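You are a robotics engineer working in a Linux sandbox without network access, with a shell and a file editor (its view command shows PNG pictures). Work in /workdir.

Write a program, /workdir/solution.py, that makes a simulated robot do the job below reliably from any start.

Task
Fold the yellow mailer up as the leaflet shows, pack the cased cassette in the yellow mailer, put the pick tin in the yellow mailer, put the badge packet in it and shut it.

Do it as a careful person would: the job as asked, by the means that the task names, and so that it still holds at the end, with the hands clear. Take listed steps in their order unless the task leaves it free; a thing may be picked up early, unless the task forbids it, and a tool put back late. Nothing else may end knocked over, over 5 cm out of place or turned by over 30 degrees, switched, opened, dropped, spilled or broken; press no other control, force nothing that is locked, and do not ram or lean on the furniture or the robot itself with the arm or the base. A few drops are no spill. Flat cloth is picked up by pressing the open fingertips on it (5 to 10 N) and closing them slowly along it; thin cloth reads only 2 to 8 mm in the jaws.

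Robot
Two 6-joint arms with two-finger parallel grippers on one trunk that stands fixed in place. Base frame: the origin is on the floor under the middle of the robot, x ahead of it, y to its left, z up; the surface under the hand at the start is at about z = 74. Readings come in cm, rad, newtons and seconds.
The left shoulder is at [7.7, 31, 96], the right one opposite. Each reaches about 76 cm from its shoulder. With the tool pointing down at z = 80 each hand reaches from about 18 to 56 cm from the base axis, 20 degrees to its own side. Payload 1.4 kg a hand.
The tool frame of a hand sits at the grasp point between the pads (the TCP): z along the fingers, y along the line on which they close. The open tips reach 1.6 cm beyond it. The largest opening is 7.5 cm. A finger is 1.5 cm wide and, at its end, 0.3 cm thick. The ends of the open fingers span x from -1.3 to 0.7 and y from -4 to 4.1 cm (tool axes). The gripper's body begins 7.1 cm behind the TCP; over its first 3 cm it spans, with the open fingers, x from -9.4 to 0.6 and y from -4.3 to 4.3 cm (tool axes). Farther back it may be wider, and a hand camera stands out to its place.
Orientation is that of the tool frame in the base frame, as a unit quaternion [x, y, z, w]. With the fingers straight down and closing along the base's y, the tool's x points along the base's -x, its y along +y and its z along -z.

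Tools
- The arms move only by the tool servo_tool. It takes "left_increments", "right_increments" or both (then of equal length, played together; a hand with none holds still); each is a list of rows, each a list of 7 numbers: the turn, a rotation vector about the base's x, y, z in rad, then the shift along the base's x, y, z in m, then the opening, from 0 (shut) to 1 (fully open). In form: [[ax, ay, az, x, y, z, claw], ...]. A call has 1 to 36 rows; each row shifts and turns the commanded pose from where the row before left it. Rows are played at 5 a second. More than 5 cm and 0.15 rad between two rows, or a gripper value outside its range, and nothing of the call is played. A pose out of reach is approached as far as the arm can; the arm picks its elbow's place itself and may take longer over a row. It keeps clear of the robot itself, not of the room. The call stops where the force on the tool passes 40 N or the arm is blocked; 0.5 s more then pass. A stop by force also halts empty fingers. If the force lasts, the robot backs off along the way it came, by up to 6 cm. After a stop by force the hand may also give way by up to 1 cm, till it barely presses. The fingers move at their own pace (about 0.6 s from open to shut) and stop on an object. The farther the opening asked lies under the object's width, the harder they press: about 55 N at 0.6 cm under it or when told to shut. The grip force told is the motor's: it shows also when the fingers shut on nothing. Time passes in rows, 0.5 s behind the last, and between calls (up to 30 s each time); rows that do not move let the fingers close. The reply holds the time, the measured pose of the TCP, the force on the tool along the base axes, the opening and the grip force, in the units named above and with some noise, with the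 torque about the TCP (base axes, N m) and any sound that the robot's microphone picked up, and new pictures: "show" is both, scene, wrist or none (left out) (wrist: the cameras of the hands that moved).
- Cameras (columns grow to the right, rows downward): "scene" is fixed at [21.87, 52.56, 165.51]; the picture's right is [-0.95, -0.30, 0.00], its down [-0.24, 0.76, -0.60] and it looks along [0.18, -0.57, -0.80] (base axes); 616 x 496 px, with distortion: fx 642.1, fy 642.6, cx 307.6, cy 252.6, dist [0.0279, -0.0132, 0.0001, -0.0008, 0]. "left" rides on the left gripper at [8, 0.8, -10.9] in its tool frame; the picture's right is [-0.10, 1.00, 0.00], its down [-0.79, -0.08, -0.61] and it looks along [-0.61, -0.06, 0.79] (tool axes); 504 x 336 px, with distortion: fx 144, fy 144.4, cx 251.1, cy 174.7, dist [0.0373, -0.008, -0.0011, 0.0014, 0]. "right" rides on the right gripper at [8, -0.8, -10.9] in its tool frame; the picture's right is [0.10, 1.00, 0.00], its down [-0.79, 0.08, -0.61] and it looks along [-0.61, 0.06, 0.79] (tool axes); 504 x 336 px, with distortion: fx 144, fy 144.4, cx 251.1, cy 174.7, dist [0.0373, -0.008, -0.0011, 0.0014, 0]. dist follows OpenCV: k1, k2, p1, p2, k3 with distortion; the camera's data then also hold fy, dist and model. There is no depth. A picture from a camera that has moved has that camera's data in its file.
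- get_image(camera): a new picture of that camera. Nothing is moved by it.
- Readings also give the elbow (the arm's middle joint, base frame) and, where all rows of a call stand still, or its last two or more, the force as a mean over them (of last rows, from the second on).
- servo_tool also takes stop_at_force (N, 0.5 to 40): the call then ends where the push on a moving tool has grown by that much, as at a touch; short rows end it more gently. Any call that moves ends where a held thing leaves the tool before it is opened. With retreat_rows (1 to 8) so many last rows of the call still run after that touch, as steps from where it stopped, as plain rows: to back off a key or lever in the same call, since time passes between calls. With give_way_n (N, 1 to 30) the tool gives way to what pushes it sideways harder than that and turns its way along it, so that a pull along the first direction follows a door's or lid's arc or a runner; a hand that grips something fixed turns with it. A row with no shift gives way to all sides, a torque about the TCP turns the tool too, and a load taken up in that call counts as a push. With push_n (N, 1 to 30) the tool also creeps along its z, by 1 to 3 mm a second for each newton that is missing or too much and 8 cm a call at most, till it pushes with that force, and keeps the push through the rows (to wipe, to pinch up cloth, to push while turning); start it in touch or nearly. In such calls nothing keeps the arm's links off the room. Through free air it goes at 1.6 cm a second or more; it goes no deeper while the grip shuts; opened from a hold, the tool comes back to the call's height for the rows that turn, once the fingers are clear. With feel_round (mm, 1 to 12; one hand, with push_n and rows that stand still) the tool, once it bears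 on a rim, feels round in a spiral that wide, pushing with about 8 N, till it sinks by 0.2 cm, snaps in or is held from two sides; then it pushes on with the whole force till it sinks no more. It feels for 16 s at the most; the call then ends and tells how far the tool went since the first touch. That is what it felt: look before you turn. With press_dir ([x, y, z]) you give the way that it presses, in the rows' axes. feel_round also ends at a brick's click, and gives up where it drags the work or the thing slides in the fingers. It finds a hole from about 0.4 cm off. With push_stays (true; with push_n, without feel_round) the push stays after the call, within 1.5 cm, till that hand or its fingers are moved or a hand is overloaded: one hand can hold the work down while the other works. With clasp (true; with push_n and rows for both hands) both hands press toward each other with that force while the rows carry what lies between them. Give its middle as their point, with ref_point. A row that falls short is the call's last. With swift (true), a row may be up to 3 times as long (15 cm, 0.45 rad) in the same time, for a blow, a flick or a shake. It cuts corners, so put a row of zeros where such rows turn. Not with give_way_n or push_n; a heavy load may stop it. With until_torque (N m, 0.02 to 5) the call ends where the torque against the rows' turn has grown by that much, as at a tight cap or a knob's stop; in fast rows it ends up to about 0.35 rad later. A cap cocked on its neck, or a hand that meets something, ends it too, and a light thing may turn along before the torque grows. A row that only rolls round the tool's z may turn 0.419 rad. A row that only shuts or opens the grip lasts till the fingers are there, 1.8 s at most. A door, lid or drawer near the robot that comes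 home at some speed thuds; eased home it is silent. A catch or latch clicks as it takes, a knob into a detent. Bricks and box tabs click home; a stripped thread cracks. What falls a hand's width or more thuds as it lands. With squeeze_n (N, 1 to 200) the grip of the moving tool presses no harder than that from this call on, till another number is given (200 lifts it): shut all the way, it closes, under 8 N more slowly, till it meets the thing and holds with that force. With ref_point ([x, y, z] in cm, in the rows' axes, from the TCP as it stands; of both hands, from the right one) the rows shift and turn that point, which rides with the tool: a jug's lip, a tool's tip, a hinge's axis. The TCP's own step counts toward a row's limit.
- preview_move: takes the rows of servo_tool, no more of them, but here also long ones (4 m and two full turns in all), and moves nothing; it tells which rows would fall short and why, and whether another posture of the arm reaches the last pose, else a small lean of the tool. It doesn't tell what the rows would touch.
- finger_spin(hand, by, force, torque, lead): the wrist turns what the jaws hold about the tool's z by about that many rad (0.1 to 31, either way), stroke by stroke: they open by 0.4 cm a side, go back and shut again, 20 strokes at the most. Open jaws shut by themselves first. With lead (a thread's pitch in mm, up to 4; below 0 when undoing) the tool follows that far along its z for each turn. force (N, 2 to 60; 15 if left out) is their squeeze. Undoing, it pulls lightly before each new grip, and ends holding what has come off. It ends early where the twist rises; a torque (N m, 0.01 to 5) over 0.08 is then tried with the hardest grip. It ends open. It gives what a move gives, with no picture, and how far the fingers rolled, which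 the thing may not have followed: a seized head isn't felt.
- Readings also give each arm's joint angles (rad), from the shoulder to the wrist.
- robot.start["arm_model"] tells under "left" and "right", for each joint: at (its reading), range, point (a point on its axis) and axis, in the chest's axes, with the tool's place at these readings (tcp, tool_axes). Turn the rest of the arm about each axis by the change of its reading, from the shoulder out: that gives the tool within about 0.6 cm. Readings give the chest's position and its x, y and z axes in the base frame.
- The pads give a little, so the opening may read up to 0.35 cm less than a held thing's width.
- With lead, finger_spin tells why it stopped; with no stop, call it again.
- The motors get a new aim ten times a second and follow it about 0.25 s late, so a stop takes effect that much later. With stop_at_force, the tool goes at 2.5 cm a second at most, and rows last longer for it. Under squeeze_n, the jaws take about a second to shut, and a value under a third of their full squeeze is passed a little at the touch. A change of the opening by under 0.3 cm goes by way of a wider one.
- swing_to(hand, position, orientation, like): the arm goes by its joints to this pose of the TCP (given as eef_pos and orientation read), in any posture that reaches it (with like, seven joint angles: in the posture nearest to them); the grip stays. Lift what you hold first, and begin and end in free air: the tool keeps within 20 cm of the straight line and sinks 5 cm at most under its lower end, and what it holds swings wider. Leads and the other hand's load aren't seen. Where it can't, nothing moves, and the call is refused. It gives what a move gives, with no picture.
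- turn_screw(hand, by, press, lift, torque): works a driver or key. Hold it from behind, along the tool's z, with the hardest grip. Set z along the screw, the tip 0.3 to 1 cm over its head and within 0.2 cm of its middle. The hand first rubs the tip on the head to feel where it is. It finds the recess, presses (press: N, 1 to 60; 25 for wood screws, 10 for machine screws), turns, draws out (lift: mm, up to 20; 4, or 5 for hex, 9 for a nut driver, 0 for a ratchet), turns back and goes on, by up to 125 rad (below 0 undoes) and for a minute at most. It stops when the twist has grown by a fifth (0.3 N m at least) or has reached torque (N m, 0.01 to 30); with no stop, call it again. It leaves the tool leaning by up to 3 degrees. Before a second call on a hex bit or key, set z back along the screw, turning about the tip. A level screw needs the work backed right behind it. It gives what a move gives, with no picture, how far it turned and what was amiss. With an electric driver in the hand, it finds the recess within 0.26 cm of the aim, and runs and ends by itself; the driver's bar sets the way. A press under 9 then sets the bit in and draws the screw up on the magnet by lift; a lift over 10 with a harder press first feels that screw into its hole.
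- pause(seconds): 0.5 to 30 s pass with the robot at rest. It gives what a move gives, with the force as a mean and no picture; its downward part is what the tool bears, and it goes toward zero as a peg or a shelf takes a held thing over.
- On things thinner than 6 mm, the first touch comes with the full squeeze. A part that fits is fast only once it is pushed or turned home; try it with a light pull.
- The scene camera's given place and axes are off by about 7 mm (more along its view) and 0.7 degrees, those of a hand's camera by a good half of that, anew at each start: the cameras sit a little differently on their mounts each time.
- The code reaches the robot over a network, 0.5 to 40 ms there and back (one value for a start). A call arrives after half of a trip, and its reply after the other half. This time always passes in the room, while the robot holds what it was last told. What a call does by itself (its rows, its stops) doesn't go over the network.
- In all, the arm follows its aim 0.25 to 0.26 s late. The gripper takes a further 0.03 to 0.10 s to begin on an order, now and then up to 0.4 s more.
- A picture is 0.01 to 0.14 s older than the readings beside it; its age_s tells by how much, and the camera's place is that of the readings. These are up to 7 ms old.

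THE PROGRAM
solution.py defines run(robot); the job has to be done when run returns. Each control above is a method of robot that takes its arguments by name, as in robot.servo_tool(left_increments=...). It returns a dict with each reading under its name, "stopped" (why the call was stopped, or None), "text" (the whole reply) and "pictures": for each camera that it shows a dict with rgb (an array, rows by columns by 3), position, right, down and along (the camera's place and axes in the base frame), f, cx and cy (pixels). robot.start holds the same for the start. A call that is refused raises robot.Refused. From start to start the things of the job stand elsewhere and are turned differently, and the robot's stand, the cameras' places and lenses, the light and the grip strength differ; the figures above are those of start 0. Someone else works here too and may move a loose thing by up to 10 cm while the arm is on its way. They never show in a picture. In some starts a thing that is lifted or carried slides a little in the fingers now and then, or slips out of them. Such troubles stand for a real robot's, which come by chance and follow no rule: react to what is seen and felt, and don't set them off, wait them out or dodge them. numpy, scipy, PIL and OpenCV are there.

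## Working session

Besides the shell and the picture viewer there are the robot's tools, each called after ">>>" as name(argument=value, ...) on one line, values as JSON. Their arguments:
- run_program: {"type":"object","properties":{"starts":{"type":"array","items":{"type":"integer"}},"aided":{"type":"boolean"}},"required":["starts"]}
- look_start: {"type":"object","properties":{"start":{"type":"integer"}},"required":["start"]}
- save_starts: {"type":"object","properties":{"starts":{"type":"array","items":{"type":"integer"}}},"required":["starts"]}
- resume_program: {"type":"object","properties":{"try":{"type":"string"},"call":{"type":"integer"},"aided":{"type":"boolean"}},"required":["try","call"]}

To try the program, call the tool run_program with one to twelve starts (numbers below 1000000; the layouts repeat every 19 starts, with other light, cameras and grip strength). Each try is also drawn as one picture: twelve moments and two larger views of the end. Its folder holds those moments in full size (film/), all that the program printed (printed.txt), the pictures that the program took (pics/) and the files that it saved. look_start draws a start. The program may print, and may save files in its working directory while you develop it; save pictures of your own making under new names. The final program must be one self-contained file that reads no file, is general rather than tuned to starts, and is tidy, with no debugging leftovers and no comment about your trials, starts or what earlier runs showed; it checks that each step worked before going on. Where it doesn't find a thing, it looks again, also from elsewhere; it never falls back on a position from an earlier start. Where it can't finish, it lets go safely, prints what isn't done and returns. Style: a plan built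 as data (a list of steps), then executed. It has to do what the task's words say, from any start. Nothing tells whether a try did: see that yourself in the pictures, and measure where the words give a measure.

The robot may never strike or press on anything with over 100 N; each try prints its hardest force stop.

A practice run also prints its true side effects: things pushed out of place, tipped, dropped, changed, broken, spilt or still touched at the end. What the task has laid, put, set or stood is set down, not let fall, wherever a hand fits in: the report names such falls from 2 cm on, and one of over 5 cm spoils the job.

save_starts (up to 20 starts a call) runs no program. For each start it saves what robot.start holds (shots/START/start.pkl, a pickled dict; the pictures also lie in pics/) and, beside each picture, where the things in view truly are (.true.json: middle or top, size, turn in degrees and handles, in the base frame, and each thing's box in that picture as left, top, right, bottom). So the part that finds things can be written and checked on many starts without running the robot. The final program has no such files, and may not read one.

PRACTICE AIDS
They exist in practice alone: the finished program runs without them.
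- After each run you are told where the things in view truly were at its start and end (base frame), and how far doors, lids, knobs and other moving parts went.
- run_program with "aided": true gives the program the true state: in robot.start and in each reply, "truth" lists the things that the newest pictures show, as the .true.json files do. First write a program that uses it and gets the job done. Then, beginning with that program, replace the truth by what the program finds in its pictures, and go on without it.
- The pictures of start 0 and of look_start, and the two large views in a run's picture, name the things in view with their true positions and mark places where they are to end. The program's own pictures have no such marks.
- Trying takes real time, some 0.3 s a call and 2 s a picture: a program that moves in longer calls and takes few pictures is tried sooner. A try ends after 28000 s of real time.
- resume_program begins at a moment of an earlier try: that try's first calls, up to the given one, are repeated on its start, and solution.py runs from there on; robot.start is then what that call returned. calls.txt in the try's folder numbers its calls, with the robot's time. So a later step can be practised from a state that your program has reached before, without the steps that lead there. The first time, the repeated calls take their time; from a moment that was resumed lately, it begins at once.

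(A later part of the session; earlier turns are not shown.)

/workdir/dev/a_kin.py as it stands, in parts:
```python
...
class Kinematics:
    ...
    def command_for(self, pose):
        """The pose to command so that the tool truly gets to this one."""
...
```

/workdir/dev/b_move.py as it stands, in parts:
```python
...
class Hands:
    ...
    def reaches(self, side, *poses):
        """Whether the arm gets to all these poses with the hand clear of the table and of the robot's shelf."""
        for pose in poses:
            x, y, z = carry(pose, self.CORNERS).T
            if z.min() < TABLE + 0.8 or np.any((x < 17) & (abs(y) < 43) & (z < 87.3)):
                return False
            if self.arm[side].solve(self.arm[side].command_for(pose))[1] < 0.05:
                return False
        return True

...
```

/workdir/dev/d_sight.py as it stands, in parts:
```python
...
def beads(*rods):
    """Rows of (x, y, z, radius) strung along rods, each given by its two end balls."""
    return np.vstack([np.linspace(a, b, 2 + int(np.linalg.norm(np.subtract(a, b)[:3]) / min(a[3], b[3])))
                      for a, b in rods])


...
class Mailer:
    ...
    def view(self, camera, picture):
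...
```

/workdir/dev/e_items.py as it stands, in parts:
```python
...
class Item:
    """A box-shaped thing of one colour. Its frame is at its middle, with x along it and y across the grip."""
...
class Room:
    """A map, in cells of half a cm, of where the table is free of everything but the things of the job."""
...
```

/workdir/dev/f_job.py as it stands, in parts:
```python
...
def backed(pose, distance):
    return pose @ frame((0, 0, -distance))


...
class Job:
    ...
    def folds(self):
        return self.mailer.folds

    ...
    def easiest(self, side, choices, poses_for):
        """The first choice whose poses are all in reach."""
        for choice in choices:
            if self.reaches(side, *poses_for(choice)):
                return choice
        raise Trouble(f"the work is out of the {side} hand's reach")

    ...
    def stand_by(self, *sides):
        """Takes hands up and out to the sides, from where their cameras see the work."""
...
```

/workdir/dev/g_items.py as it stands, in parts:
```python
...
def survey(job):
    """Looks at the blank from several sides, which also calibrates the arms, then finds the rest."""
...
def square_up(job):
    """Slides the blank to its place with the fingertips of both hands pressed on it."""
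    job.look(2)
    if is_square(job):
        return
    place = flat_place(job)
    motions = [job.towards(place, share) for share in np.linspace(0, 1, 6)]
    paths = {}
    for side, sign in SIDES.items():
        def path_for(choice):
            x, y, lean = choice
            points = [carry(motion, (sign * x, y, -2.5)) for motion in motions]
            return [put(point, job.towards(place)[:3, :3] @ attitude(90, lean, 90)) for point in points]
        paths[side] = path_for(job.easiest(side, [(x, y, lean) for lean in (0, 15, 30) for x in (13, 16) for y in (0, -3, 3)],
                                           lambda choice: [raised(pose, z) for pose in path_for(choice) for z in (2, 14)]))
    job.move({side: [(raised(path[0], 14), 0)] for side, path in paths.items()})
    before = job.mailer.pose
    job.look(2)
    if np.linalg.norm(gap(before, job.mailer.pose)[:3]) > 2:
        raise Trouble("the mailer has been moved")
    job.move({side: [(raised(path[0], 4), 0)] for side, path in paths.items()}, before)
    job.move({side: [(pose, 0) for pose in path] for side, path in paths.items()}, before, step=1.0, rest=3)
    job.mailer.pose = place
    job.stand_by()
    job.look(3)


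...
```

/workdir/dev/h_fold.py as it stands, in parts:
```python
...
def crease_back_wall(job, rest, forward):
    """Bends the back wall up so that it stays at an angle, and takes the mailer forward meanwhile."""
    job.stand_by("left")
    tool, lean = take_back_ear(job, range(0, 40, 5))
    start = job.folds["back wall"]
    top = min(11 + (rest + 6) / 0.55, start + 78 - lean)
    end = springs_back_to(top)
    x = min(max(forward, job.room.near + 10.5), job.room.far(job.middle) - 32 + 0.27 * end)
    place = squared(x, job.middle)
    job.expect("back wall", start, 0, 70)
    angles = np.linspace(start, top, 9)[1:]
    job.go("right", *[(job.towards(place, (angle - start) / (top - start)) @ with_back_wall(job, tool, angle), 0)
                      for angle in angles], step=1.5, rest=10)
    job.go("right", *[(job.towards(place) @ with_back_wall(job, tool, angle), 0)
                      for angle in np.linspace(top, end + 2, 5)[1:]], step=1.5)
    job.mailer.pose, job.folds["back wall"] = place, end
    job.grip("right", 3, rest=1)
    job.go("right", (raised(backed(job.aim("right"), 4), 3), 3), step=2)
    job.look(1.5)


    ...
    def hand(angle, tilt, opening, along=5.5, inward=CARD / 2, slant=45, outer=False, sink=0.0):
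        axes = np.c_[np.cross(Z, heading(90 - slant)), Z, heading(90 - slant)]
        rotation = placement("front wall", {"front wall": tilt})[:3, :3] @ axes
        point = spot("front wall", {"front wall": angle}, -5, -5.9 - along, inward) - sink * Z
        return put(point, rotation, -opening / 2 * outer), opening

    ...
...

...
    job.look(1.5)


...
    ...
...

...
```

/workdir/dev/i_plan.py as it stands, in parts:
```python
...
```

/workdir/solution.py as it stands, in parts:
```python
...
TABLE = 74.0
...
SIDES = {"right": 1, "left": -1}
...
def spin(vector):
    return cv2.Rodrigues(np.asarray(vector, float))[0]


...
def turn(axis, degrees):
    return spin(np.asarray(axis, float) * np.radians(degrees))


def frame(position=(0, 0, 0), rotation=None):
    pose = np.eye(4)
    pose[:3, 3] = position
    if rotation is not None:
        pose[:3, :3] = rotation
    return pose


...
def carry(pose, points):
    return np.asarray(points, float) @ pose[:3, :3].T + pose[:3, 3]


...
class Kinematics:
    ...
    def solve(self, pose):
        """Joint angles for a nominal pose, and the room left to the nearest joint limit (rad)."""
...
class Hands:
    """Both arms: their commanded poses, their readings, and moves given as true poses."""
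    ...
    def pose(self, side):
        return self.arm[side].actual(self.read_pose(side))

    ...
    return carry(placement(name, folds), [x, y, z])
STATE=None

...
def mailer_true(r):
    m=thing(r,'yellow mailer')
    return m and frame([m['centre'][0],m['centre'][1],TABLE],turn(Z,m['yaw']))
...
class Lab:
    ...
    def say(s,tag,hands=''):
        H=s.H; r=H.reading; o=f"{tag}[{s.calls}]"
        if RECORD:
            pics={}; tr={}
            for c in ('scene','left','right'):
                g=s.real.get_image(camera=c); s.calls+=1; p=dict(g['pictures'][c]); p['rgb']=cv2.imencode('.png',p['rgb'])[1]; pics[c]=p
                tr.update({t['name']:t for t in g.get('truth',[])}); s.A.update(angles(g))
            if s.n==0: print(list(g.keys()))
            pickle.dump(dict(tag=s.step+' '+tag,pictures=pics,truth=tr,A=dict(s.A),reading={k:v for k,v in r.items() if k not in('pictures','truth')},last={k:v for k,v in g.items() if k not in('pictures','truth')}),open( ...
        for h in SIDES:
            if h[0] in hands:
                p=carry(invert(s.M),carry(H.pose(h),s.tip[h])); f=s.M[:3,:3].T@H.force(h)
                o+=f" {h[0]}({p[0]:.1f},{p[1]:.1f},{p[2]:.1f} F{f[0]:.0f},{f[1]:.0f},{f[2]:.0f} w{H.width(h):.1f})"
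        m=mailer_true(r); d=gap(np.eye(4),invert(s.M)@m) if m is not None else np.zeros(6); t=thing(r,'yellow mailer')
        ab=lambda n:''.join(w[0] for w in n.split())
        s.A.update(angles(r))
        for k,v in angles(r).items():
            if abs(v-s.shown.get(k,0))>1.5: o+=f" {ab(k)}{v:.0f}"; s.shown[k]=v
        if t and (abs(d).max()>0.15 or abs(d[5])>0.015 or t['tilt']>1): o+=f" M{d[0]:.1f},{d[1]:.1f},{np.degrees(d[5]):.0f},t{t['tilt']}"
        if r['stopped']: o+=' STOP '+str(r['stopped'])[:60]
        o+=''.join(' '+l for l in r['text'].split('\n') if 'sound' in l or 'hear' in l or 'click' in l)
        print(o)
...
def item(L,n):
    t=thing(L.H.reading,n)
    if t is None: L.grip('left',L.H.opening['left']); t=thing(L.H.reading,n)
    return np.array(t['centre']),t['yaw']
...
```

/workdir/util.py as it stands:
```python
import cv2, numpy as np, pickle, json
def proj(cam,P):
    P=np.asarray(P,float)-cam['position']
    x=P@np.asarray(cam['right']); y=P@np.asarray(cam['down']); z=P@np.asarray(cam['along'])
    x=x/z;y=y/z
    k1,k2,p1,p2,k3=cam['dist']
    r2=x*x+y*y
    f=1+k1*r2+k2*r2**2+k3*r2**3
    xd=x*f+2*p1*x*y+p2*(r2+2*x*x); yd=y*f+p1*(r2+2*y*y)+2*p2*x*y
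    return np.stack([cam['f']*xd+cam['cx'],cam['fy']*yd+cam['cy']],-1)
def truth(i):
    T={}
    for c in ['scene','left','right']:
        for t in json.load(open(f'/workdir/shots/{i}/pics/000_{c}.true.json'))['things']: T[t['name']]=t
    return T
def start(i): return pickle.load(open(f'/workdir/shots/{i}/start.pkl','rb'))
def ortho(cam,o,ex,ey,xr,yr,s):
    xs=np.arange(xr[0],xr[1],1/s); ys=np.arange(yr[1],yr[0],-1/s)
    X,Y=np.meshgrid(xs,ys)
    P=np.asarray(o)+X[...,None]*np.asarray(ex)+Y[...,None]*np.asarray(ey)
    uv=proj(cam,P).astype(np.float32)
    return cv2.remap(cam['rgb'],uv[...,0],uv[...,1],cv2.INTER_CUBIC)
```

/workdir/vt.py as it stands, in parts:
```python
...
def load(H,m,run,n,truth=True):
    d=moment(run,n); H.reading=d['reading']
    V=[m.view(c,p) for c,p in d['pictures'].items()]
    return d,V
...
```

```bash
        start = job.folds["front wall"]
        return hand(start, max(55, start), 4, 5.8, -0.9, outer=True)[0]

    job.move({"right": [(leaning(14, 0, 14, 20), 3)], "left": [(put((-12, -10, 13), attitude(45, 20, 45)), 4)]})
    job.go("left", (backed(under(), 5), 4), step=3, rest=1)
    job.look()
    start = job.folds["front wall"]
    job.expect("front wall", start, 0, 120)
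    job.go("left", (backed(under(), 4), 4), (under(), 4), step=1)
    first = max(60, start)
    job.go("left", hand(max(40, start), max(58, start), 2.5, inward=0, outer=True), hand(first, first, 0, sink=0.8),
           step=0.7, rest=2)
    job.check_hold("left", 0.1, 0.6)
    place = squared(max(35, job.room.near + 6), job.middle)
    job.go("left", *[(job.towards(place, (angle - first) / (115 - first)) @ hand(angle, angle, 0, sink=0.2 + angle / 150)[0], 0)
                     for angle in np.linspace(first, 126, 8)[1:]], step=1.5)
    job.mailer.pose, job.folds["front wall"] = place, 122
    job.expect("front wall", 122, 90, 140)
    job.look(1.5)
    job.hold_down("right", 4.6, 3, lean=10, opening=1.5, depth=3.6)
    job.expect("front wall", 86, 30, 120)
    job.go("left", hand(140, 120, 2.4, 6.2, 0, outer=True), hand(152, 108, 3.3, 6.4, 0, 40, True),
           hand(166, 96, 3.8, 6.4, 0, 38, True), step=1)
    job.go("left", hand(180, 94, 3.8, 6.6, 0, 38, True), step=0.7)
    job.robot.pause(seconds=30)
    off = hand(80, 90, 3.8, 6.2, -0.7, 38, True)[0]
    job.go("left", *[hand(angle, 90, 3.8, 6.2, 0, 38, True) for angle in range(165, 89, -15)], (off, 3.8),
           (backed(off, 5), 3.8), step=1.5)
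    for side in SIDES:
        job.expect(f"{side} front ear", -10, -30, 20)
    job.stand_by("left")
    job.look()


def front_wall_stands(job):
    return job.folds["front wall"] > 74


def fold_front_ear(job, side):
    """One hand holds the blank; the other pinches the ear from above and turns it right round."""
    sign, ear = SIDES[side], f"{side} front ear"

    def hand(angle, turned=None):
        rotation = placement(ear, {**job.folds, ear: turned or angle})[:3, :3] @ np.c_[-sign * X, sign * Z, Y]
        return put(spot(ear, {**job.folds, ear: angle}, sign * 12.9, -10.7, CARD / 2), rotation)

    job.hold_down(OTHER[side], -sign * 16.5, 0, opening=JAWS, depth=2.0)
    job.go(side, (raised(job.aim(side), max(0, 12 - job.aim(side)[2, 3])), job.hands.opening[side]))
    first = max(28, job.folds[ear])
    job.go(side, (backed(hand(job.folds[ear], first), 7), 4), rest=1)
    job.look()
    start = job.folds[ear]
    job.expect(ear, 90, -20, 130)
    job.go(side, (backed(hand(start, first), 5), 4), (hand(start, first), 4), step=1.5)
    job.go(side, (hand(first), 0), step=0.7, rest=2)
    job.check_hold(side, 0.1, 0.6)
    job.go(side, *[(hand(angle), 0) for angle in np.linspace(first, 168, 13)[1:]], step=1, rest=15)
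    job.go(side, *[(hand(angle), 0) for angle in range(150, 89, -12)], step=1.5)
    job.grip(side, 3, rest=1)
    job.go(side, (backed(hand(90), 8), 3), step=2)
    job.look()


def front_ear_stands(job, side):
    return 75 < job.folds[f"{side} front ear"] < 110


def hold_back_wall_up(job):
    job.hold_down("left", -16.5, -2, lean=25, opening=JAWS)
    job.go("right", (raised(job.aim("right"), max(0, 13 - job.aim("right")[2, 3])), 3))
    tool, _ = take_back_ear(job, range(0, 40, 5))
    job.go("right", *[(with_back_wall(job, tool, angle), 0) for angle in np.linspace(job.folds["back wall"], 95, 7)[1:]],
           step=1.5, rest=5)
    job.expect("back wall", 92, 76, 104)
    job.go("left", (leaning(-20, -2, 8, 25), JAWS))
    job.look()


def take_side_wall(job, side, y=2.5, z=4.0, lean=45):
    """Pinches a finished side wall; returns the tool's pose."""
    x = SIDES[side] * 8.95
    job.go(side, (leaning(x, -3, 12, lean), 3.2), (leaning(x, y, z, lean), 3.2), step=2)
    job.pinch(side, 0.6, 1.4)
    return leaning(x, y, z, lean)


def wall_hand(side, x, z, lean, opening):
    """A hand at a side wall with the inner face of its outer finger at a point, leant toward the box."""
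    sign = SIDES[side]
    return put((sign * x, 0.5, z), turn(Y, sign * lean) @ attitude(90, 30, 90), sign * opening / 2), opening


def curl_side_wall(job, side):
    """While the other hand holds the box, a finger gets under the long flap, stands it up and rolls it inward."""
    sign, helper = SIDES[side], OTHER[side]
    held = job.aim(helper)
    if side == "left":
        held = about(np.array([0, 5.9, CARD / 2]), X, -4) @ held

    def under(outer, bend, along):
        folds = {"right outer wall": outer, "right wall top": bend, "right inner wall": bend}
        return wall_hand(side, *spot("right inner wall", folds, 17.32 + along, 0)[::2], 55, 0)

    def over(angle, radius, lean, opening, ahead=0.0):
        x, _, z = np.array([9.32, 0, 7.46]) + turn(Y, -angle) @ [-ahead, 0, radius]
        return wall_hand(side, x, z, lean, opening)

    rolled = about(np.array([-sign * 9.32, 0, 0]), Y, -sign * 9) @ held
    job.move({helper: [(rolled, 0)], side: [wall_hand(side, 28, 8, 50, 0)]}, step=2)
    job.go(side, wall_hand(side, 26.5, 1.5, 55, 0), wall_hand(side, 21.5, 1.5, 55, 0), step=1.5)
    job.move({helper: [(held, 0)], side: [under(25, 4, 3.2)]}, step=1)
    job.go(side, *[under(angle, angle / 8, 2.8) for angle in (40, 55, 70, 85)], step=1.5)
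    job.folds.update({f"{side} wall top": 6, f"{side} inner wall": 5})
    job.expect(f"{side} outer wall", 84, 0, 100)
    job.look()
    if job.folds[f"{side} outer wall"] < 65:
        raise Trouble(f"the {side} wall did not come up")
    job.go(side, over(10, 3.4, 55, 3), over(20, 3.5, 52, 5.5), over(45, 3.8, 42, 6.2, 0.4), step=1.2)
    job.go(side, over(70, 4.1, 28, 6.4, 0.5), over(95, 4.5, 14, 6.4, 0.5), over(120, 5.0, 0, 5.8, 0.4),
           over(138, 5.8, -10, 5.6, 0.3), step=1)
    job.folds.update({f"{side} outer wall": 90, f"{side} wall top": 99, f"{side} inner wall": 36})


def seat_side_wall(job, side):
    """Squeezes the inner wall against the outer, then presses the wall down till its tabs are home."""
    def squeezing(opening):
        x, _, z = np.array([9.5, 0, 7.6]) + turn(Y, -15) @ [-opening, 0, -4.9]
        return wall_hand(side, x, z, -15, opening)

    job.go(side, squeezing(4.6), squeezing(1.6), step=0.5)
    job.grip(side, 0, rest=3)
    job.go(side, wall_hand(side, 8.9, 3, 0, 0), step=0.5)
    job.check_hold(side, 0.6, 1.4)
    job.grip(side, 0, squeeze_n=5, rest=3)
    for depth in (1.5, 2.5, 3.5):
        job.go(side, wall_hand(side, 8.9, -depth, 0, 0), step=0.5)
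        if job.hands.force(side)[2] > 20:
            break
    job.go(side, (wall_hand(side, 8.9, 2, 0, 0)[0], 1.2), (wall_hand(side, 8.9, 3, 0, 0)[0], 2.5), step=1, squeeze_n=200)
    for part in ("outer wall", "wall top", "inner wall", "front ear", "back ear"):
        job.folds[f"{side} {part}"] = 90
        job.mailer.locked.add(f"{side} {part}")


def roll_left_wall(job):
    hold_back_wall_up(job)
    curl_side_wall(job, "left")
    seat_side_wall(job, "left")
    job.look(1.5)


def roll_right_wall(job):
    job.go("left", (leaning(-8.95, 2.5, 4.2, 52), 3), step=1.5)
    job.pinch("left", 0.6, 1.4)
    job.grip("right", 3, rest=1)
    job.go("right", (raised(job.aim("right"), 5), 3), (leaning(22, 0, 14, 25), 0))
    job.look()
    curl_side_wall(job, "right")
    job.grip("left", 3, rest=1)
    job.stand_by("left")
    job.look()
    seat_side_wall(job, "right")
    job.go("right", (leaning(8.95, -2, 11, 30), 3), step=2)
    job.stand_by()
    job.look(2)


def move_box(job, x, y):
    tool = take_side_wall(job, "left", z=3.5)
    job.go("left", (job.towards(squared(x, y)) @ tool, 0), step=1.5, rest=2)
    job.mailer.pose = squared(x, y)


def leave_side_wall(job, side):
    job.grip(side, 3.2, rest=1)
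    job.go(side, (leaning(SIDES[side] * 8.95, -3, 12, 45), 3.2), step=2)
    job.stand_by(side)


def place_box(job):
    move_box(job, 40, -3)
    leave_side_wall(job, "left")
    job.look(1.5)


def box_is_placed(job):
    offset = gap(job.mailer.pose, squared(40, -3))
    return np.hypot(*offset[:2]) < 2.5 and abs(np.degrees(offset[5])) < 6


# ---------------------------------------------------------------- steps: shutting the lid

def crease_tuck(job):
    """The left hand holds the box while the right pinches the tuck flap and bends it forward."""
    def hand(lid, tuck, opening, tilt=None):
        folds = {**job.folds, "lid": lid, "tuck": tuck}
        axes = np.c_[np.cross(Z, -heading(55)), Z, -heading(55)]
        rotation = placement("tuck", {**folds, "tuck": tilt or tuck})[:3, :3] @ axes
        return put(spot("tuck", folds, 4, 28.95, CARD / 2), rotation), opening

    move_box(job, 41.5, -1)
    job.look()
    lid, tuck = job.folds["lid"], job.folds["tuck"]
    job.expect("tuck", 46, 0, 70)
    job.go("right", (backed(hand(lid, tuck, 5, tuck + 15)[0], 5.5), 5))
    job.go("right", hand(lid, tuck, 5, tuck + 12), step=1.5)
    job.go("right", hand(3, tuck + 6, 0), rest=2)
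    job.check_hold("right", 0.1, 0.6)
    job.go("right", *[hand(3 - angle / 8.4, angle, 0) for angle in np.linspace(tuck + 6, 92, 7)[1:]], step=1.5)
    job.go("right", *[hand((48 - angle) / 6, angle, 0) for angle in (80, 65, 48)], step=1.5)
    job.go("right", hand(0, 48, 4), (backed(hand(0, 48, 4)[0], 5), 4), step=2)
    job.go("right", (leaning(20, -3, 22, 30), 4))
    leave_side_wall(job, "left")
    job.look()


def tuck_is_creased(job):
    return job.folds["tuck"] > 35


def enter_wings(job):
    """Both hands pinch the lid's wings, fold them in and lower the lid till they are well inside the walls."""
    def hand(side, wing, lid, tilt=None, hinge=None):
        sign, name = SIDES[side], f"{side} lid wing"
        fingers = -heading(90 - sign * 48)
        axes = np.c_[np.cross(-Z * sign, fingers), -Z * sign, fingers]
        rotation = placement(name, {**job.folds, "lid": hinge or lid, name: tilt or wing})[:3, :3] @ axes
        return put(spot(name, {**job.folds, "lid": lid, name: wing}, sign * 12.68, 20.2, CARD / 2), rotation)

    def both(opening, *states, back=0, **options):
        job.move({side: [(backed(hand(side, *state), back), opening) for state in states] for side in SIDES}, **options)

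    lid = job.folds["lid"]
    both(5, (0, lid, 18), back=5, rest=1)
    job.look()
    both(5, (0, lid, 14), step=1.5)
    both(0, (8, lid), rest=2)
    for side in SIDES:
        job.check_hold(side, 0.1, 0.6)
        job.expect(f"{side} lid wing", 88, 40, 100)
    both(0, *[(wing, lid) for wing in (15, 30, 45, 60, 75, 86, 92)], step=1.5)
    job.look()
    both(0, *[(92, angle) for angle in (8, 16, 24, 32)], step=0.7)
    both(0, (92, 32), squeeze_n=8, rest=3)
    both(0, *[(92, angle, None, 32) for angle in (38, 44, 50)], step=0.5)
    job.robot.pause(seconds=15)
    job.expect("lid", 42, 10, 70)
    both(2.5, (90, 50, None, 32), rest=1)
    both(2.5, (90, 50, None, 32), back=3.5, step=1.5, squeeze_n=200)
    job.move({side: [(frame((sign * 10, 0, 1)) @ job.aim(side), 2.5)] for side, sign in SIDES.items()})
    job.stand_by()
    job.expect("tuck", 45, 20, 80)
    job.look()


def wings_are_in(job):
    return job.folds["lid"] > 33


def shut_lid(job):
    """The left hand backs the box. The right one forks the tuck flap, steers it behind the front wall and presses."""
    def prop(x, y, z):
        return put((x, y, z), attitude(0, 54, 0)), 5.5

    bias = np.zeros(3)

    def fork(y, z, lean, opening=JAWS, finger=1, step=0.6):
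        rotation = turn(X, lean) @ turn(Y, 20) @ attitude(180)
        tip = np.array([0.7, finger * opening / 2, 1.6])
        job.go("right", (frame((0, y, z) + bias - rotation @ tip, rotation), opening), step=step)
        reached = carry(invert(job.mailer.pose) @ job.hands.pose("right"), tip)
        bias[1:] = np.clip(bias + 0.7 * ((0, y, z) - reached), -2.5, 2.5)[1:]

    job.go("left", prop(-15, 9, 11), prop(-13, 11.2, 6), prop(3, 11.2, 5))
    job.go("left", prop(3, 8.3, 5), step=0.7)
    fork(-6, 21, 15, step=4)
    job.look(1.5)
    fork(-6, 15.8, 15, step=1)
    for y, z in ((-6.1, 14), (-5.5, 12.3), (-4.3, 11.2), (-4.1, 10.8)):
        fork(y, z, 18)
    for y, z, lean, opening in ((-4.1, 10.4, 22, 5.6), (-4.2, 9.4, 27, 5.3), (-4.4, 8.4, 32, 5.2)):
        fork(y, z, lean, opening)
    bias[1] = 0
    for y, z, lean, opening in ((-0.3, 10.5, 20, 6), (-0.4, 10, 5, JAWS), (-0.6, 8.5, 0, JAWS), (-0.6, 6.8, 0, JAWS)):
        fork(y, z, lean, opening, finger=-1)
    job.expect("lid", 95, 10, 100)
    job.expect("tuck", 84, 30, 100)
    job.go("right", (raised(job.aim("right"), 10), JAWS), step=1)
    job.go("left", prop(3, 11.2, 5), prop(-14, 11.2, 7))
    job.stand_by()
    job.look(1.5)


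def lid_is_shut(job):
    return job.folds["lid"] + job.folds["back wall"] > 172
E
cat > dev/i_plan.py <<'E'


# ---------------------------------------------------------------- the plan

Step = namedtuple("Step", "title act check arguments tries", defaults=(None, (), 3))

PLAN = [
    Step("find the mailer and the things to pack", survey),
    Step("make room for folding", make_room, has_room),
    Step("square the blank up", square_up, is_square, tries=5),
    Step("fold the left back ear", fold_back_ear, back_ear_stands, ("left",), 6),
    Step("fold the right back ear", fold_back_ear, back_ear_stands, ("right",), 6),
    Step("crease the back wall", crease_back_wall, back_wall_stays, (18, 38.5)),
    Step("crease the front wall", crease_front_wall, front_wall_is_creased),
    Step("raise the back wall halfway", crease_back_wall, back_wall_stays, (44, 40)),
    Step("stand the front wall up", stand_front_wall, front_wall_stands),
    Step("fold the right front ear in", fold_front_ear, front_ear_stands, ("right",)),
    Step("fold the left front ear in", fold_front_ear, front_ear_stands, ("left",)),
    Step("roll the left wall in", roll_left_wall),
    Step("roll the right wall in", roll_right_wall),
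    Step("set the box in the middle", place_box, box_is_placed),
    Step("pack the cased cassette", pack, is_packed, ("cased cassette", 0)),
    Step("pack the pick tin", pack, is_packed, ("pick tin", 3.2)),
    Step("pack the badge packet", pack, is_packed, ("badge packet", -3.1)),
    Step("crease the tuck flap", crease_tuck, tuck_is_creased),
    Step("fold the lid's wings in", enter_wings, wings_are_in),
    Step("shut the lid", shut_lid, lid_is_shut),
]


def let_go(job):
    """Opens both hands a little, backs them off the work and takes them up."""
    hands = job.hands
    for side in SIDES:
        opening = min(JAWS, max(3, hands.width(side) + 1))
        now = hands.pose(side)
        job.go(side, (now, opening), base=WORLD, rest=2)
        if now[2, 3] < TABLE + 12 and hands.reaches(side, backed(now, 4)):
            job.go(side, (backed(now, 4), opening), base=WORLD, step=1.5)
    job.stand_by()


def carry_out(job, step):
    """Tries a step till its check passes; tells whether it did."""
    for _ in range(step.tries):
        try:
            step.act(job, *step.arguments)
            if step.check is None or step.check(job, *step.arguments):
                return True
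            print(f"Not yet done: {step.title}.")
        except (Trouble, job.robot.Refused) as trouble:
            print(f"Trouble ({step.title}): {trouble}.")
            try:
                let_go(job)
                if job.room:
                    job.look(3)
            except (Trouble, job.robot.Refused) as further:
                print(f"Trouble while letting go: {further}.")
    return False


def run(robot):
    job = Job(robot)
    for index, step in enumerate(PLAN):
        if not carry_out(job, step):
            print("Not done: " + "; ".join(rest.title for rest in PLAN[index:]) + ".")
            return
    print("The mailer is folded, packed and shut.")
E
grep -n "def wing" -A8 dev/x17.py | head -12
```

```text
166:def wing(L,h,a,phi,w,back=0,ah=None,d=4.5,u=7.0,lean=48):
167-    sg=SIDES[h]; n=h+' lid wing'; F={'back wall':L.A['back wall'],'lid':phi,n:a}
168-    z=-np.cos(np.radians(lean))*Y-sg*np.sin(np.radians(lean))*X; y=sg*Z
169-    R=np.c_[np.cross(y,z),y,z]
170-    if (R[:,0]@X)*sg<0: R=R*[-1,-1,1]
171-    Q=placement(n,{**F,n:a if ah is None else ah})[:3,:3]@R; tip=np.array([0,0,1.6])
172-    return L.M@frame(spot(n,F,sg*(8.18+d),13.2+u,0.15)-Q@[0,0,1.6+back],Q),w,tip
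173:def wings(L):
174-    def both(pts,**k): L.go(**{h[0]:[wing(L,h,*p) for p in pts] for h in SIDES},**k)
175-    both([(0,0,5,5,18)]); both([(0,0,5,0,14)],step=1.5); both([(8,0,0)],rest=2); L.say('pinch','lr')
176-    both([(a,0,0) for a in (15,30,45,60,75,86,92)],step=1.5); L.say('92','lr')
177-    both([(92,p,0) for p in (8,16)],step=0.7); L.say('16','lr')
```

```bash
cd /workdir; df -h . | tail -1; du -sh runs; ls runs/065_start6 | grep -v '^m' ; ls runs/065_start6/pics | head -12; head -8 runs/065_start6/calls.txt; sed -i 's/np.c_\[np.cross(-Z \* sign, fingers), -Z \* sign, fingers\]/np.c_[np.cross(sign * Z, fingers), sign * Z, fingers]/; s/prop(3, 8.3, 5)/prop(3, 9.2, 5)/' dev/h_fold.py; cat dry.py
```

```text
/dev/vda        252G  2.4G   79G   3% /
982M	runs
calls.txt
film
film.png
log.pkl
pics
printed.txt
solution.py
000_left.json
000_left.png
000_right.json
000_right.png
000_scene.json
000_scene.png
001_scene.json
001_scene.png
002_left.json
002_left.png
003_right.json
003_right.png
1 0.1 s get_image
2 0.1 s get_image
3 0.1 s get_image
4 2.1 s servo_tool
5 3.4 s servo_tool
6 5.2 s servo_tool
7 5.2 s get_image
8 5.2 s get_image
# dry run of an experiment against a robot that just follows its commands
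import pickle,numpy as np,os,sys
from scipy.spatial.transform import Rotation
g={}; exec(open('solution.py').read(),g)
S=g['STATE']; st=pickle.load(open(f"shots/{S['start']}/start.pkl",'rb'))
class Robot:
    def __init__(s):
        s.T={h:np.array(S['command'][h]) for h in S['command']}; s.w=dict(S['opening']); s.start=dict(st); s.start.update(s.reply()); s.start['arm_model']=S['arm']
    def reply(s):
        r={'stopped':None,'text':'','truth':[]}
        for h,T in s.T.items():
            r[h+'_eef_pos']=T[:3,3]; r[h+'_orientation']=Rotation.from_matrix(T[:3,:3]).as_quat(); r[h+'_force']=[0,0,0]; r[h+'_gripper_width']=s.w[h]
        return r
    def servo_tool(s,**k):
        for h in s.T:
            for row in k.get(h+'_increments',[]):
                T=s.T[h].copy(); T[:3,:3]=Rotation.from_rotvec(row[:3]).as_matrix()@T[:3,:3]; T[:3,3]+=100*np.array(row[3:6]); s.T[h]=T; s.w[h]=row[6]*7.5
        return s.reply()
    def pause(s,**k): return s.reply()
os.chdir('v'); g['run'](Robot())
```

```bash
cd /workdir; cat > mk.sh <<'E'
#!/bin/bash
# mk.sh            : final program
# mk.sh dev [RUN STEP] [STOP]: with the recorder; RUN STEP resumes before that step
cd /workdir
cat dev/[a-i]_*.py > solution.py
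if [ "$1" = dev ]; then
python3 - "$@" >> solution.py <<'P'
import sys,pickle,glob,base64,os
a=sys.argv[2:]
print('\nSTOP=',int(os.environ.get('STOP',99)))
if a:
    f=glob.glob(f'runs/{a[0]}*/states.pkl')[0]; s=pickle.load(open(f,'rb'))[int(a[1])]
    print('STATE=',repr(base64.b64encode(pickle.dumps(s,2)).decode())); print(f.split('/')[1],'call',s['call'],file=sys.stderr)
else: print('STATE=None')
P
cat dev/x_dev.py >> solution.py
fi
python3 -m py_compile solution.py
E
cat > dry.py <<'E'
# dry run of the plan against a robot that just follows its commands
import pickle,sys,glob
for f in sorted(glob.glob('/workdir/dev/[a-i]_*.py')): exec(open(f).read())
from util import truth
np.set_printoptions(precision=1,suppress=True,linewidth=200)
class Robot:
    class Refused(Exception): pass
    def __init__(s,i):
        s.start=pickle.load(open(f'/workdir/shots/{i}/start.pkl','rb')); s.tr=truth(i); s.rows=0
        s.T={h:frame(s.start[h+'_eef_pos'],Rotation.from_quat(s.start[h+'_orientation']).as_matrix()) for h in SIDES}; s.w={h:7.5 for h in SIDES}; s.notes={}
    def reply(s):
        r={'stopped':None,'text':''}
        for h,T in s.T.items():
            r[h+'_eef_pos']=T[:3,3]; r[h+'_orientation']=Rotation.from_matrix(T[:3,:3]).as_quat(); r[h+'_force']=[0,0,25]; r[h+'_gripper_width']=s.w[h]
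        return r
    def note(s,k,v):
        k=(s.step,k); s.notes[k]=min(v,s.notes.get(k,v))
    def servo_tool(s,**k):
        for n in range(max(len(k.get(h+'_increments',[])) for h in SIDES)):
            s.rows+=1
            for h in SIDES:
                if h+'_increments' not in k: continue
                row=k[h+'_increments'][n]; assert np.linalg.norm(row[:3])<0.15 and np.linalg.norm(row[3:6])<0.05,row
                T=s.T[h].copy(); T[:3,:3]=spin(row[:3])@T[:3,:3]; T[:3,3]+=100*np.array(row[3:6]); s.T[h]=T; s.w[h]=row[6]*7.5
                q=carry(T,Hands.CORNERS); d=np.maximum(q[:,0]-16,np.maximum(q[:,2]-86.3,abs(q[:,1])-42)).min()
                if d<0.7: s.note('plate '+h[0],d)
                if q[:,2].min()<74.5: s.note('table '+h[0],q[:,2].min()-74)
                room=s.H.arm[h].solve(T)[1]
                if room<0.04: s.note('room '+h[0],room*100)
            a,b=(carry(s.T[h],BODY[:,:3]) for h in SIDES); d=(np.linalg.norm(a[:,None]-b,axis=2)-BODY[:,3:]-BODY[:,3]).min()
            if d<1: s.note('hands',d)
        return s.reply()
    def pause(s,**k): return s.reply()
BODY=beads(((-4.4,0,-11,3.2),(-4.4,0,-24,4.0)),((0,0,-11,0.8),(8,0,-11,1.6)),*[((x,-3,-8.5,1.7),(x,3,-8.5,1.7)) for x in(-0.8,-4.4,-8)])
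def survey_(job):
    r=job.robot; tr=r.tr; m=job.mailer; V=[m.view(c,p) for c,p in r.start['pictures'].items()]
    t=tr['yellow mailer']; m.pose=frame([*t['centre'][:2],TABLE],turn(Z,t['yaw']))
    for n,it in job.items.items(): it.pose=frame(tr[n]['centre'],turn(Z,tr[n]['yaw']))
    m.search=lambda *a:0; m.track=lambda *a:True; job.views=lambda *a:V
    survey(job)
def look(job,doubt=1):
    job.unsure={}
Job.look=look; Job.check_hold=lambda *a:0; Item.search=lambda *a:1; Item.fit=lambda s,v,p,f:(1,p); Item.shows=lambda *a:1; find=lambda *a:0
import traceback
old=set_down
def set_down(job,item,tool,above,base):
    if base is not None: job.robot.log+=f' [{item.name.split()[1]} {item.pose[:2,3].round()}->{tool[:2,3].round()} lean {np.degrees(np.arccos(-tool[2,2])):.0f}]'
    old(job,item,tool,above,base)
for i in map(int,sys.argv[1:]) if sys.argv[1:] else range(19):
    r=Robot(i); job=Job(r); r.H=job.hands; r.log=''
    for n,st in enumerate(PLAN):
        r.step=n
        try: (survey_ if n==0 else st.act)(job,*st.arguments)
        except Trouble as e:
            r.log+=f' FAIL {n} {e} {[(a.name,a.lineno) for a in traceback.extract_tb(e.__traceback__)[1:3]]}'; break
    print(i,'y',job.middle.round(),'x',job.room and job.room.near,r.rows,r.log,' '.join(f'{k[0]}:{k[1]} {v:.1f}' for k,v in r.notes.items()))
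E
time python3 dry.py
```

```text
0 y -5.0 x 19.5 364  FAIL 7 the right hand cannot reach [ 41. -14.  79.] [('crease_back_wall', 65), ('go', 70)] 
1 y 3.0 x 31.5 1290  FAIL 18 the right hand cannot reach [37. -9. 83.] [('enter_wings', 360), ('both', 346)] 7:table r -1.5 17:room r 1.9
2 y -7.0 x 29.0 429  [tin [47. 21.]->[56. 22.] lean 0] FAIL 7 the right hand cannot reach [ 41. -16.  79.] [('crease_back_wall', 65), ('go', 70)] 
3 y -8.0 x 17.5 486  [packet [37. 21.]->[51. 20.] lean 0] [tin [40.  9.]->[55. 11.] lean 0] FAIL 7 the right hand cannot reach [ 41. -17.  79.] [('crease_back_wall', 65), ('go', 70)] 
4 y -4.0 x 18.0 439  [packet [28. 20.]->[51. 26.] lean 0] [tin [50.  8.]->[49.  8.] lean 15] FAIL 7 the right hand cannot reach [ 41. -13.  79.] [('crease_back_wall', 65), ('go', 70)] 
5 y -4.0 x 21.0 462  [tin [32. 27.]->[33. 30.] lean 0] [packet [51. 20.]->[51. 25.] lean 0] FAIL 7 the right hand cannot reach [ 41. -12.  79.] [('crease_back_wall', 65), ('go', 70)] 
6 y -2.0 x 17.5 451  [packet [37. 27.]->[40. 31.] lean 0] [tin [27. 22.]->[24. 22.] lean 0] FAIL 7 the right hand cannot reach [ 41. -11.  79.] [('crease_back_wall', 65), ('go', 70)] 
7 y -8.0 x 25.5 83  [tin [45. 19.]->[55. 21.] lean 0] FAIL 1 the left hand cannot reach [45. 19. 80.] [('make_room', 56), ('move_aside', 174)] 
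8 y 3.0 x 31.0 1307  FAIL 18 the right hand cannot reach [37. -9. 83.] [('enter_wings', 360), ('both', 346)] 7:table r -1.5 8:room l 2.1 17:room r 1.9
9 y -8.0 x 25.5 51  FAIL 1 there is no room for the badge packet [('make_room', 56), ('move_aside', 168)] 
10 y 4.0 x 17.0 99  [packet [34. 33.]->[28. 37.] lean 0] FAIL 2 the work is out of the left hand's reach [('square_up', 76), ('easiest', 95)] 
11 y -1.0 x 21.5 483  [tin [42. 26.]->[46. 29.] lean 0] [packet [33. 21.]->[28. 29.] lean 0] FAIL 7 the right hand cannot reach [ 41. -10.  79.] [('crease_back_wall', 65), ('go', 70)] 
12 y 2.0 x 21.0 404  FAIL 8 the left hand cannot reach [27. 11. 80.] [('stand_front_wall', 120), ('go', 70)] 7:table r -2.2
13 y -5.0 x 18.0 403  [tin [50. 20.]->[52. 22.] lean 0] FAIL 7 the right hand cannot reach [ 41. -14.  79.] [('crease_back_wall', 65), ('go', 70)] 
14 y -8.0 x 29.5 370  FAIL 7 the right hand cannot reach [ 41. -17.  79.] [('crease_back_wall', 65), ('go', 70)] 
15 y -2.0 x 20.0 465  [packet [38. 22.]->[36. 31.] lean 0] [tin [56. 12.]->[55. 17.] lean 30] FAIL 7 the right hand cannot reach [ 41. -11.  79.] [('crease_back_wall', 65), ('go', 70)] 
16 y -8.0 x 31.0 100  [tin [47. 17.]->[39. 25.] lean 0] FAIL 1 there is no room for the badge packet [('make_room', 56), ('move_aside', 168)] 
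17 y -6.0 x 18.5 480  [packet [33. 25.]->[25. 25.] lean 0] [tin [21. 12.]->[41. 26.] lean 40] FAIL 7 the right hand cannot reach [ 41. -15.  79.] [('crease_back_wall', 65), ('go', 70)] 
18 y -8.0 x 16.0 141  [tin [38. 18.]->[49. 20.] lean 0] [packet [51.  8.]->[56. 13.] lean 15] FAIL 2 the work is out of the left hand's reach [('square_up', 76), ('easiest', 95)] 
real	3m42.046s
user	3m37.321s
sys	0m1.748s
```

```bash
cd /workdir; python3 - <<'E'
s=open('dev/b_move.py').read()
s=s.replace('''            if self.arm[side].solve(self.arm[side].command_for(pose))[1] < 0.05:
''','''            arm = self.arm[side]
            if arm.solve(pose)[1] < 0 or arm.solve(arm.command_for(pose))[1] < 0.05:
''')
open('dev/b_move.py','w').write(s)
s=open('dev/h_fold.py').read()
s=s.replace("start + 78 - lean)","start + 62 - lean)")
s=s.replace('''    both(0, *[(92, angle) for angle in (8, 16, 24, 32)], step=0.7)
    both(0, (92, 32), squeeze_n=8, rest=3)
    both(0, *[(92, angle, None, 32) for angle in (38, 44, 50)], step=0.5)
''','''    hinge = min(job.easiest(side, range(30, 0, -4), lambda angle: [backed(hand(side, 92, 50, None, angle), 3.5)])
                for side in SIDES)
    both(0, *[(92, angle) for angle in np.linspace(lid, hinge, 5)[1:]], step=0.7)
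    both(0, (92, hinge), squeeze_n=8, rest=3)
    both(0, *[(92, angle, None, hinge) for angle in np.linspace(hinge, 50, 5)[1:]], step=0.5)
''').replace("(90, 50, None, 32)","(90, 50, None, hinge)")
open('dev/h_fold.py','w').write(s)
s=open('dev/i_plan.py').read()
s=s.replace('''    Step("raise the back wall halfway", crease_back_wall, back_wall_stays, (44, 40)),
''','''    Step("bend the back wall further", crease_back_wall, back_wall_stays, (33, 40)),
    Step("raise the back wall halfway", crease_back_wall, back_wall_stays, (44, 40)),
''')
open('dev/i_plan.py','w').write(s)
s=open('dev/g_items.py').read()
s=s.replace('''[(x, y, lean) for lean in (0, 15, 30) for x in (13, 16) for y in (0, -3, 3)],''','''[(x, y, lean) for lean in (0, 15, 30) for x, y in ((13, 0), (11.5, 9.5), (16, -3), (11, 18))],''')
open('dev/g_items.py','w').write(s)
E
cat > reach.py <<'E'
src=open('dry.py').read(); exec(src[:src.index('for i in map(int')])
F0={'left back ear':90,'right back ear':90}
F1={**F0,'back wall':46,'front wall':86}; F2={**F1,'left front ear':90,'right front ear':90}
F3={**F2,'back wall':87,**{f'{s} {p}':90 for s in SIDES for p in('outer wall','wall top','inner wall')}}
def both_walls(job): roll_left_wall(job); roll_right_wall(job)
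OPS={'lear':({},fold_back_ear,'left'),'rear':({},fold_back_ear,'right'),'b1':(F0,crease_back_wall,18,40),'tilt':({**F0,'back wall':20},crease_front_wall),
 'b2':({**F0,'back wall':20},crease_back_wall,33,40),'b3':({**F0,'back wall':37},crease_back_wall,44,40),'front':({**F1,'front wall':22},stand_front_wall),
 'rfe':(F1,fold_front_ear,'right'),'lfe':(F1,fold_front_ear,'left'),'walls':(F2,both_walls),'tuck':(F3,crease_tuck),'wings':({**F3,'tuck':45},enter_wings),'shut':(F3,shut_lid)}
class Rm:
    near=15
    def far(s,y): return 100
sq=squared; mv=Hands.move
for name in sys.argv[1:]:
    F,f,*a=OPS[name]; print(name,'rows y=4,-2,-8; x=32..44')
    for y in (4,-2,-8):
        o=''
        for x in range(32,45,2):
            squared=lambda *_:sq(x,y)
            r=Robot(5); job=Job(r); r.H=job.hands; r.step=0; job.room=Rm(); job.middle=y; job.mailer.pose=sq(x,y); job.folds.update(F); job.stand_by(); r.notes={}
            try: f(job,*a); o+=' '+(','.join(f'{k[1].replace(" ","")[0]+k[1][-1]}{v:.0f}' for k,v in r.notes.items()) or 'ok').ljust(14)
            except Trouble as e:
                t=[k for k in traceback.extract_tb(e.__traceback__)][1:-1]; t=[k for k in t if k.name not in('go','move','both','easiest','both_walls')][-1]; o+=f' X{t.lineno}{str(e).split()[1][0] if "cannot" in str(e) else "e"}'.ljust(15)
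        print(o)
E
(python3 reach.py lear rear b1 tilt b2 b3 front > v/r1.txt &  python3 reach.py rfe lfe walls tuck wings shut > v/r2.txt; wait); cat v/r1.txt v/r2.txt
```

```text
lear rows y=4,-2,-8; x=32..44
 ok             ok             ok             ok             ok             ok             X17l          
 ok             ok             ok             ok             ok             ok             X17l          
 ok             ok             ok             ok             ok             ok             X17l          
rear rows y=4,-2,-8; x=32..44
 ok             ok             ok             ok             ok             ok             X17r          
 ok             ok             ok             ok             ok             ok             X17r          
 ok             ok             ok             ok             ok             X19r           X17r          
b1 rows y=4,-2,-8; x=32..44
 ok             ok             ok             ok             ok             ok             ok            
 ok             ok             ok             ok             ok             ok             ok            
 ok             ok             ok             ok             ok             ok             ok            
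tilt rows y=4,-2,-8; x=32..44
 ok             ok             ok             ok             ok             ok             ok            
 ok             ok             ok             ok             ok             ok             ok            
 ok             ok             ok             ok             ok             ok             ok            
b2 rows y=4,-2,-8; x=32..44
 ok             ok             ok             ok             ok             ok             ok            
 ok             ok             ok             ok             ok             ok             ok            
 ok             ok             ok             ok             ok             ok             ok            
b3 rows y=4,-2,-8; x=32..44
 ok             ok             ok             ok             ok             ok             ok            
 ok             ok             ok             ok             ok             ok             ok            
 ok             ok             ok             ok             ok             ok             ok            
front rows y=4,-2,-8; x=32..44
 X120l          X120l          X120l          X120l          X120l          rl2            ok            
 X120l          X120l          X120l          rl4,pl-0       ok             ok             ok            
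 pl-4           pl-2           pl-1           pl-0           ok             ok             ok            
rfe rows y=4,-2,-8; x=32..44
 ok             ok             ok             ok             ok             ok             ok            
 ok             ok             ok             ok             ok             ok             ok            
 ok             ok             ok             ok             ok             ok             ok            
lfe rows y=4,-2,-8; x=32..44
 ok             ok             ok             ok             ok             ok             ok            
 ok             ok             ok             ok             ok             ok             ok            
 ok             ok             ok             ok             ok             ok             ok            
walls rows y=4,-2,-8; x=32..44
 X103e          ok             ok             ok             ok             ok             ok            
 X103e          ok             ok             ok             ok             ok             ok            
 X103e          ok             ok             ok             ok             ok             ok            
tuck rows y=4,-2,-8; x=32..44
 pl-1           pl1            ok             ok             ok             ok             ok            
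 pl-1           pl1            ok             ok             ok             ok             ok            
 X324r          pl1,rr3        ok             ok             ok             ok             ok            
wings rows y=4,-2,-8; x=32..44
 X358e          X358e          X358e          ok             X367l          X367l          rl2           
 X358e          X358e          X358e          ok             X367r          X367r          ok            
 X358e          X358e          X358e          ok             X367r          X367r          X367r         
shut rows y=4,-2,-8; x=32..44
 ok             ok             ok             ok             ok             ok             ok            
 ok             ok             ok             ok             ok             ok             ok            
 ok             ok             ok             ok             ok             ok             rl2           
```

```bash
cd /workdir; python3 - <<'E'
s=open('dev/h_fold.py').read()
s=s.replace('''lambda angle: [backed(hand(side, 92, 50, None, angle), 3.5)])''','''lambda angle: [backed(hand(side, 92, 50, None, angle), back) for back in (0, 3.5)])''')
s=s.replace('''    x = min(max(forward, job.room.near + 10.5), job''','''    x = min(max(forward + max(0, job.middle) / 2, job.room.near + 10.5), job''')
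open('dev/h_fold.py','w').write(s)
s=open('dev/i_plan.py').read()
s=s.replace("(44, 40))","(44, 41))")
open('dev/i_plan.py','w').write(s)
s=open('dry.py').read()
s=s.replace('''    m.search=lambda *a:0; m.track=lambda *a:True; job.views=lambda *a:V
    survey(job)''','''    V=[m.view(c,p) for c,p in r.start['pictures'].items()]; job.room=Room(V,m,job.items.values()); job.views=lambda *a:V
    job.middle=np.clip(job.items["cased cassette"].pose[1, 3] + 34, -8, 4); job.stand_by()''')
open('dry.py','w').write(s)
E
(python3 dry.py 0 1 2 3 4 5 6 7 8 9 > v/r1.txt &  python3 dry.py 10 11 12 13 14 15 16 17 18 > v/r2.txt; wait); cat v/r1.txt v/r2.txt
```

```text
0 y -5.0 x 19.5 1324  [tin [66. 20.]->[47. 20.] lean 40] FAIL 19 the right hand cannot reach [ 34. -13.  83.] [('enter_wings', 367), ('move', 65)] 18:room r 1.9
1 y 3.0 x 31.5 1293  FAIL 19 the right hand cannot reach [ 34. -13.  83.] [('enter_wings', 367), ('move', 65)] 18:room r 1.9
2 y -7.0 x 29.0 1405  [tin [47. 21.]->[56. 22.] lean 0] [packet [69. 10.]->[58. 20.] lean 48] FAIL 19 the right hand cannot reach [ 34. -13.  83.] [('enter_wings', 367), ('move', 65)] 16:room l 2.0 18:room r 1.8
3 y -8.0 x 17.5 1162  [packet [37. 21.]->[51. 20.] lean 0] [tin [40.  9.]->[55. 11.] lean 0] FAIL 16 the left hand cannot reach [55. 11. 87.] [('pack', 196), ('go', 70)] 
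4 y -4.0 x 18.0 1347  [packet [28. 20.]->[51. 26.] lean 0] [tin [50.  8.]->[49.  8.] lean 15] FAIL 19 the right hand cannot reach [ 34. -13.  83.] [('enter_wings', 367), ('move', 65)] 18:room r 1.9
5 y -4.0 x 21.0 1377  [tin [32. 27.]->[33. 30.] lean 0] [packet [51. 20.]->[51. 25.] lean 0] FAIL 19 the right hand cannot reach [ 34. -13.  83.] [('enter_wings', 367), ('move', 65)] 18:room r 1.9
6 y -2.0 x 17.5 1382  [packet [37. 27.]->[40. 31.] lean 0] [tin [27. 22.]->[24. 22.] lean 0] FAIL 19 the right hand cannot reach [ 34. -13.  83.] [('enter_wings', 367), ('move', 65)] 18:room r 1.9
7 y -8.0 x 25.5 36  [tin [45. 19.]->[55. 21.] lean 0] FAIL 1 the left hand cannot reach [45. 19. 80.] [('make_room', 56), ('move_aside', 174)] 
8 y 3.0 x 31.0 1309  FAIL 19 the right hand cannot reach [ 34. -13.  83.] [('enter_wings', 367), ('move', 65)] 18:room r 1.9
9 y -8.0 x 25.5 5  FAIL 1 there is no room for the badge packet [('make_room', 56), ('move_aside', 168)] 
10 y 4.0 x 17.0 1348  [packet [34. 33.]->[28. 37.] lean 0] FAIL 19 the right hand cannot reach [ 34. -13.  83.] [('enter_wings', 367), ('move', 65)] 18:room r 1.9
11 y -1.0 x 21.5 1430  [tin [42. 26.]->[46. 29.] lean 0] [packet [33. 21.]->[28. 29.] lean 0] FAIL 19 the right hand cannot reach [ 34. -13.  83.] [('enter_wings', 367), ('move', 65)] 18:room r 1.7
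12 y 2.0 x 21.0 1305  FAIL 19 the right hand cannot reach [ 34. -13.  83.] [('enter_wings', 367), ('move', 65)] 18:room r 1.9
13 y -5.0 x 18.0 1120  [tin [50. 20.]->[52. 22.] lean 0] FAIL 17 the badge packet is out of reach [('pack', 188), ('move_aside', 169)] 
14 y -8.0 x 29.5 1341  [tin [70. 14.]->[60. 20.] lean 48] FAIL 19 the right hand cannot reach [ 34. -13.  83.] [('enter_wings', 367), ('move', 65)] 18:room r 1.8
15 y -2.0 x 20.0 1382  [packet [38. 22.]->[36. 31.] lean 0] [tin [56. 12.]->[55. 17.] lean 30] FAIL 19 the right hand cannot reach [ 34. -13.  83.] [('enter_wings', 367), ('move', 65)] 18:room r 1.8
16 y -8.0 x 31.0 51  [tin [47. 17.]->[39. 25.] lean 0] FAIL 1 there is no room for the badge packet [('make_room', 56), ('move_aside', 168)] 
17 y -6.0 x 18.5 1416  [packet [33. 25.]->[25. 25.] lean 0] [tin [21. 12.]->[41. 26.] lean 40] FAIL 19 the right hand cannot reach [ 34. -13.  83.] [('enter_wings', 367), ('move', 65)] 18:room r 1.9
18 y -8.0 x 16.0 1355  [tin [38. 18.]->[49. 20.] lean 0] [packet [51.  8.]->[56. 13.] lean 15] FAIL 19 the right hand cannot reach [ 34. -13.  83.] [('enter_wings', 367), ('move', 65)] 18:room r 1.7
```

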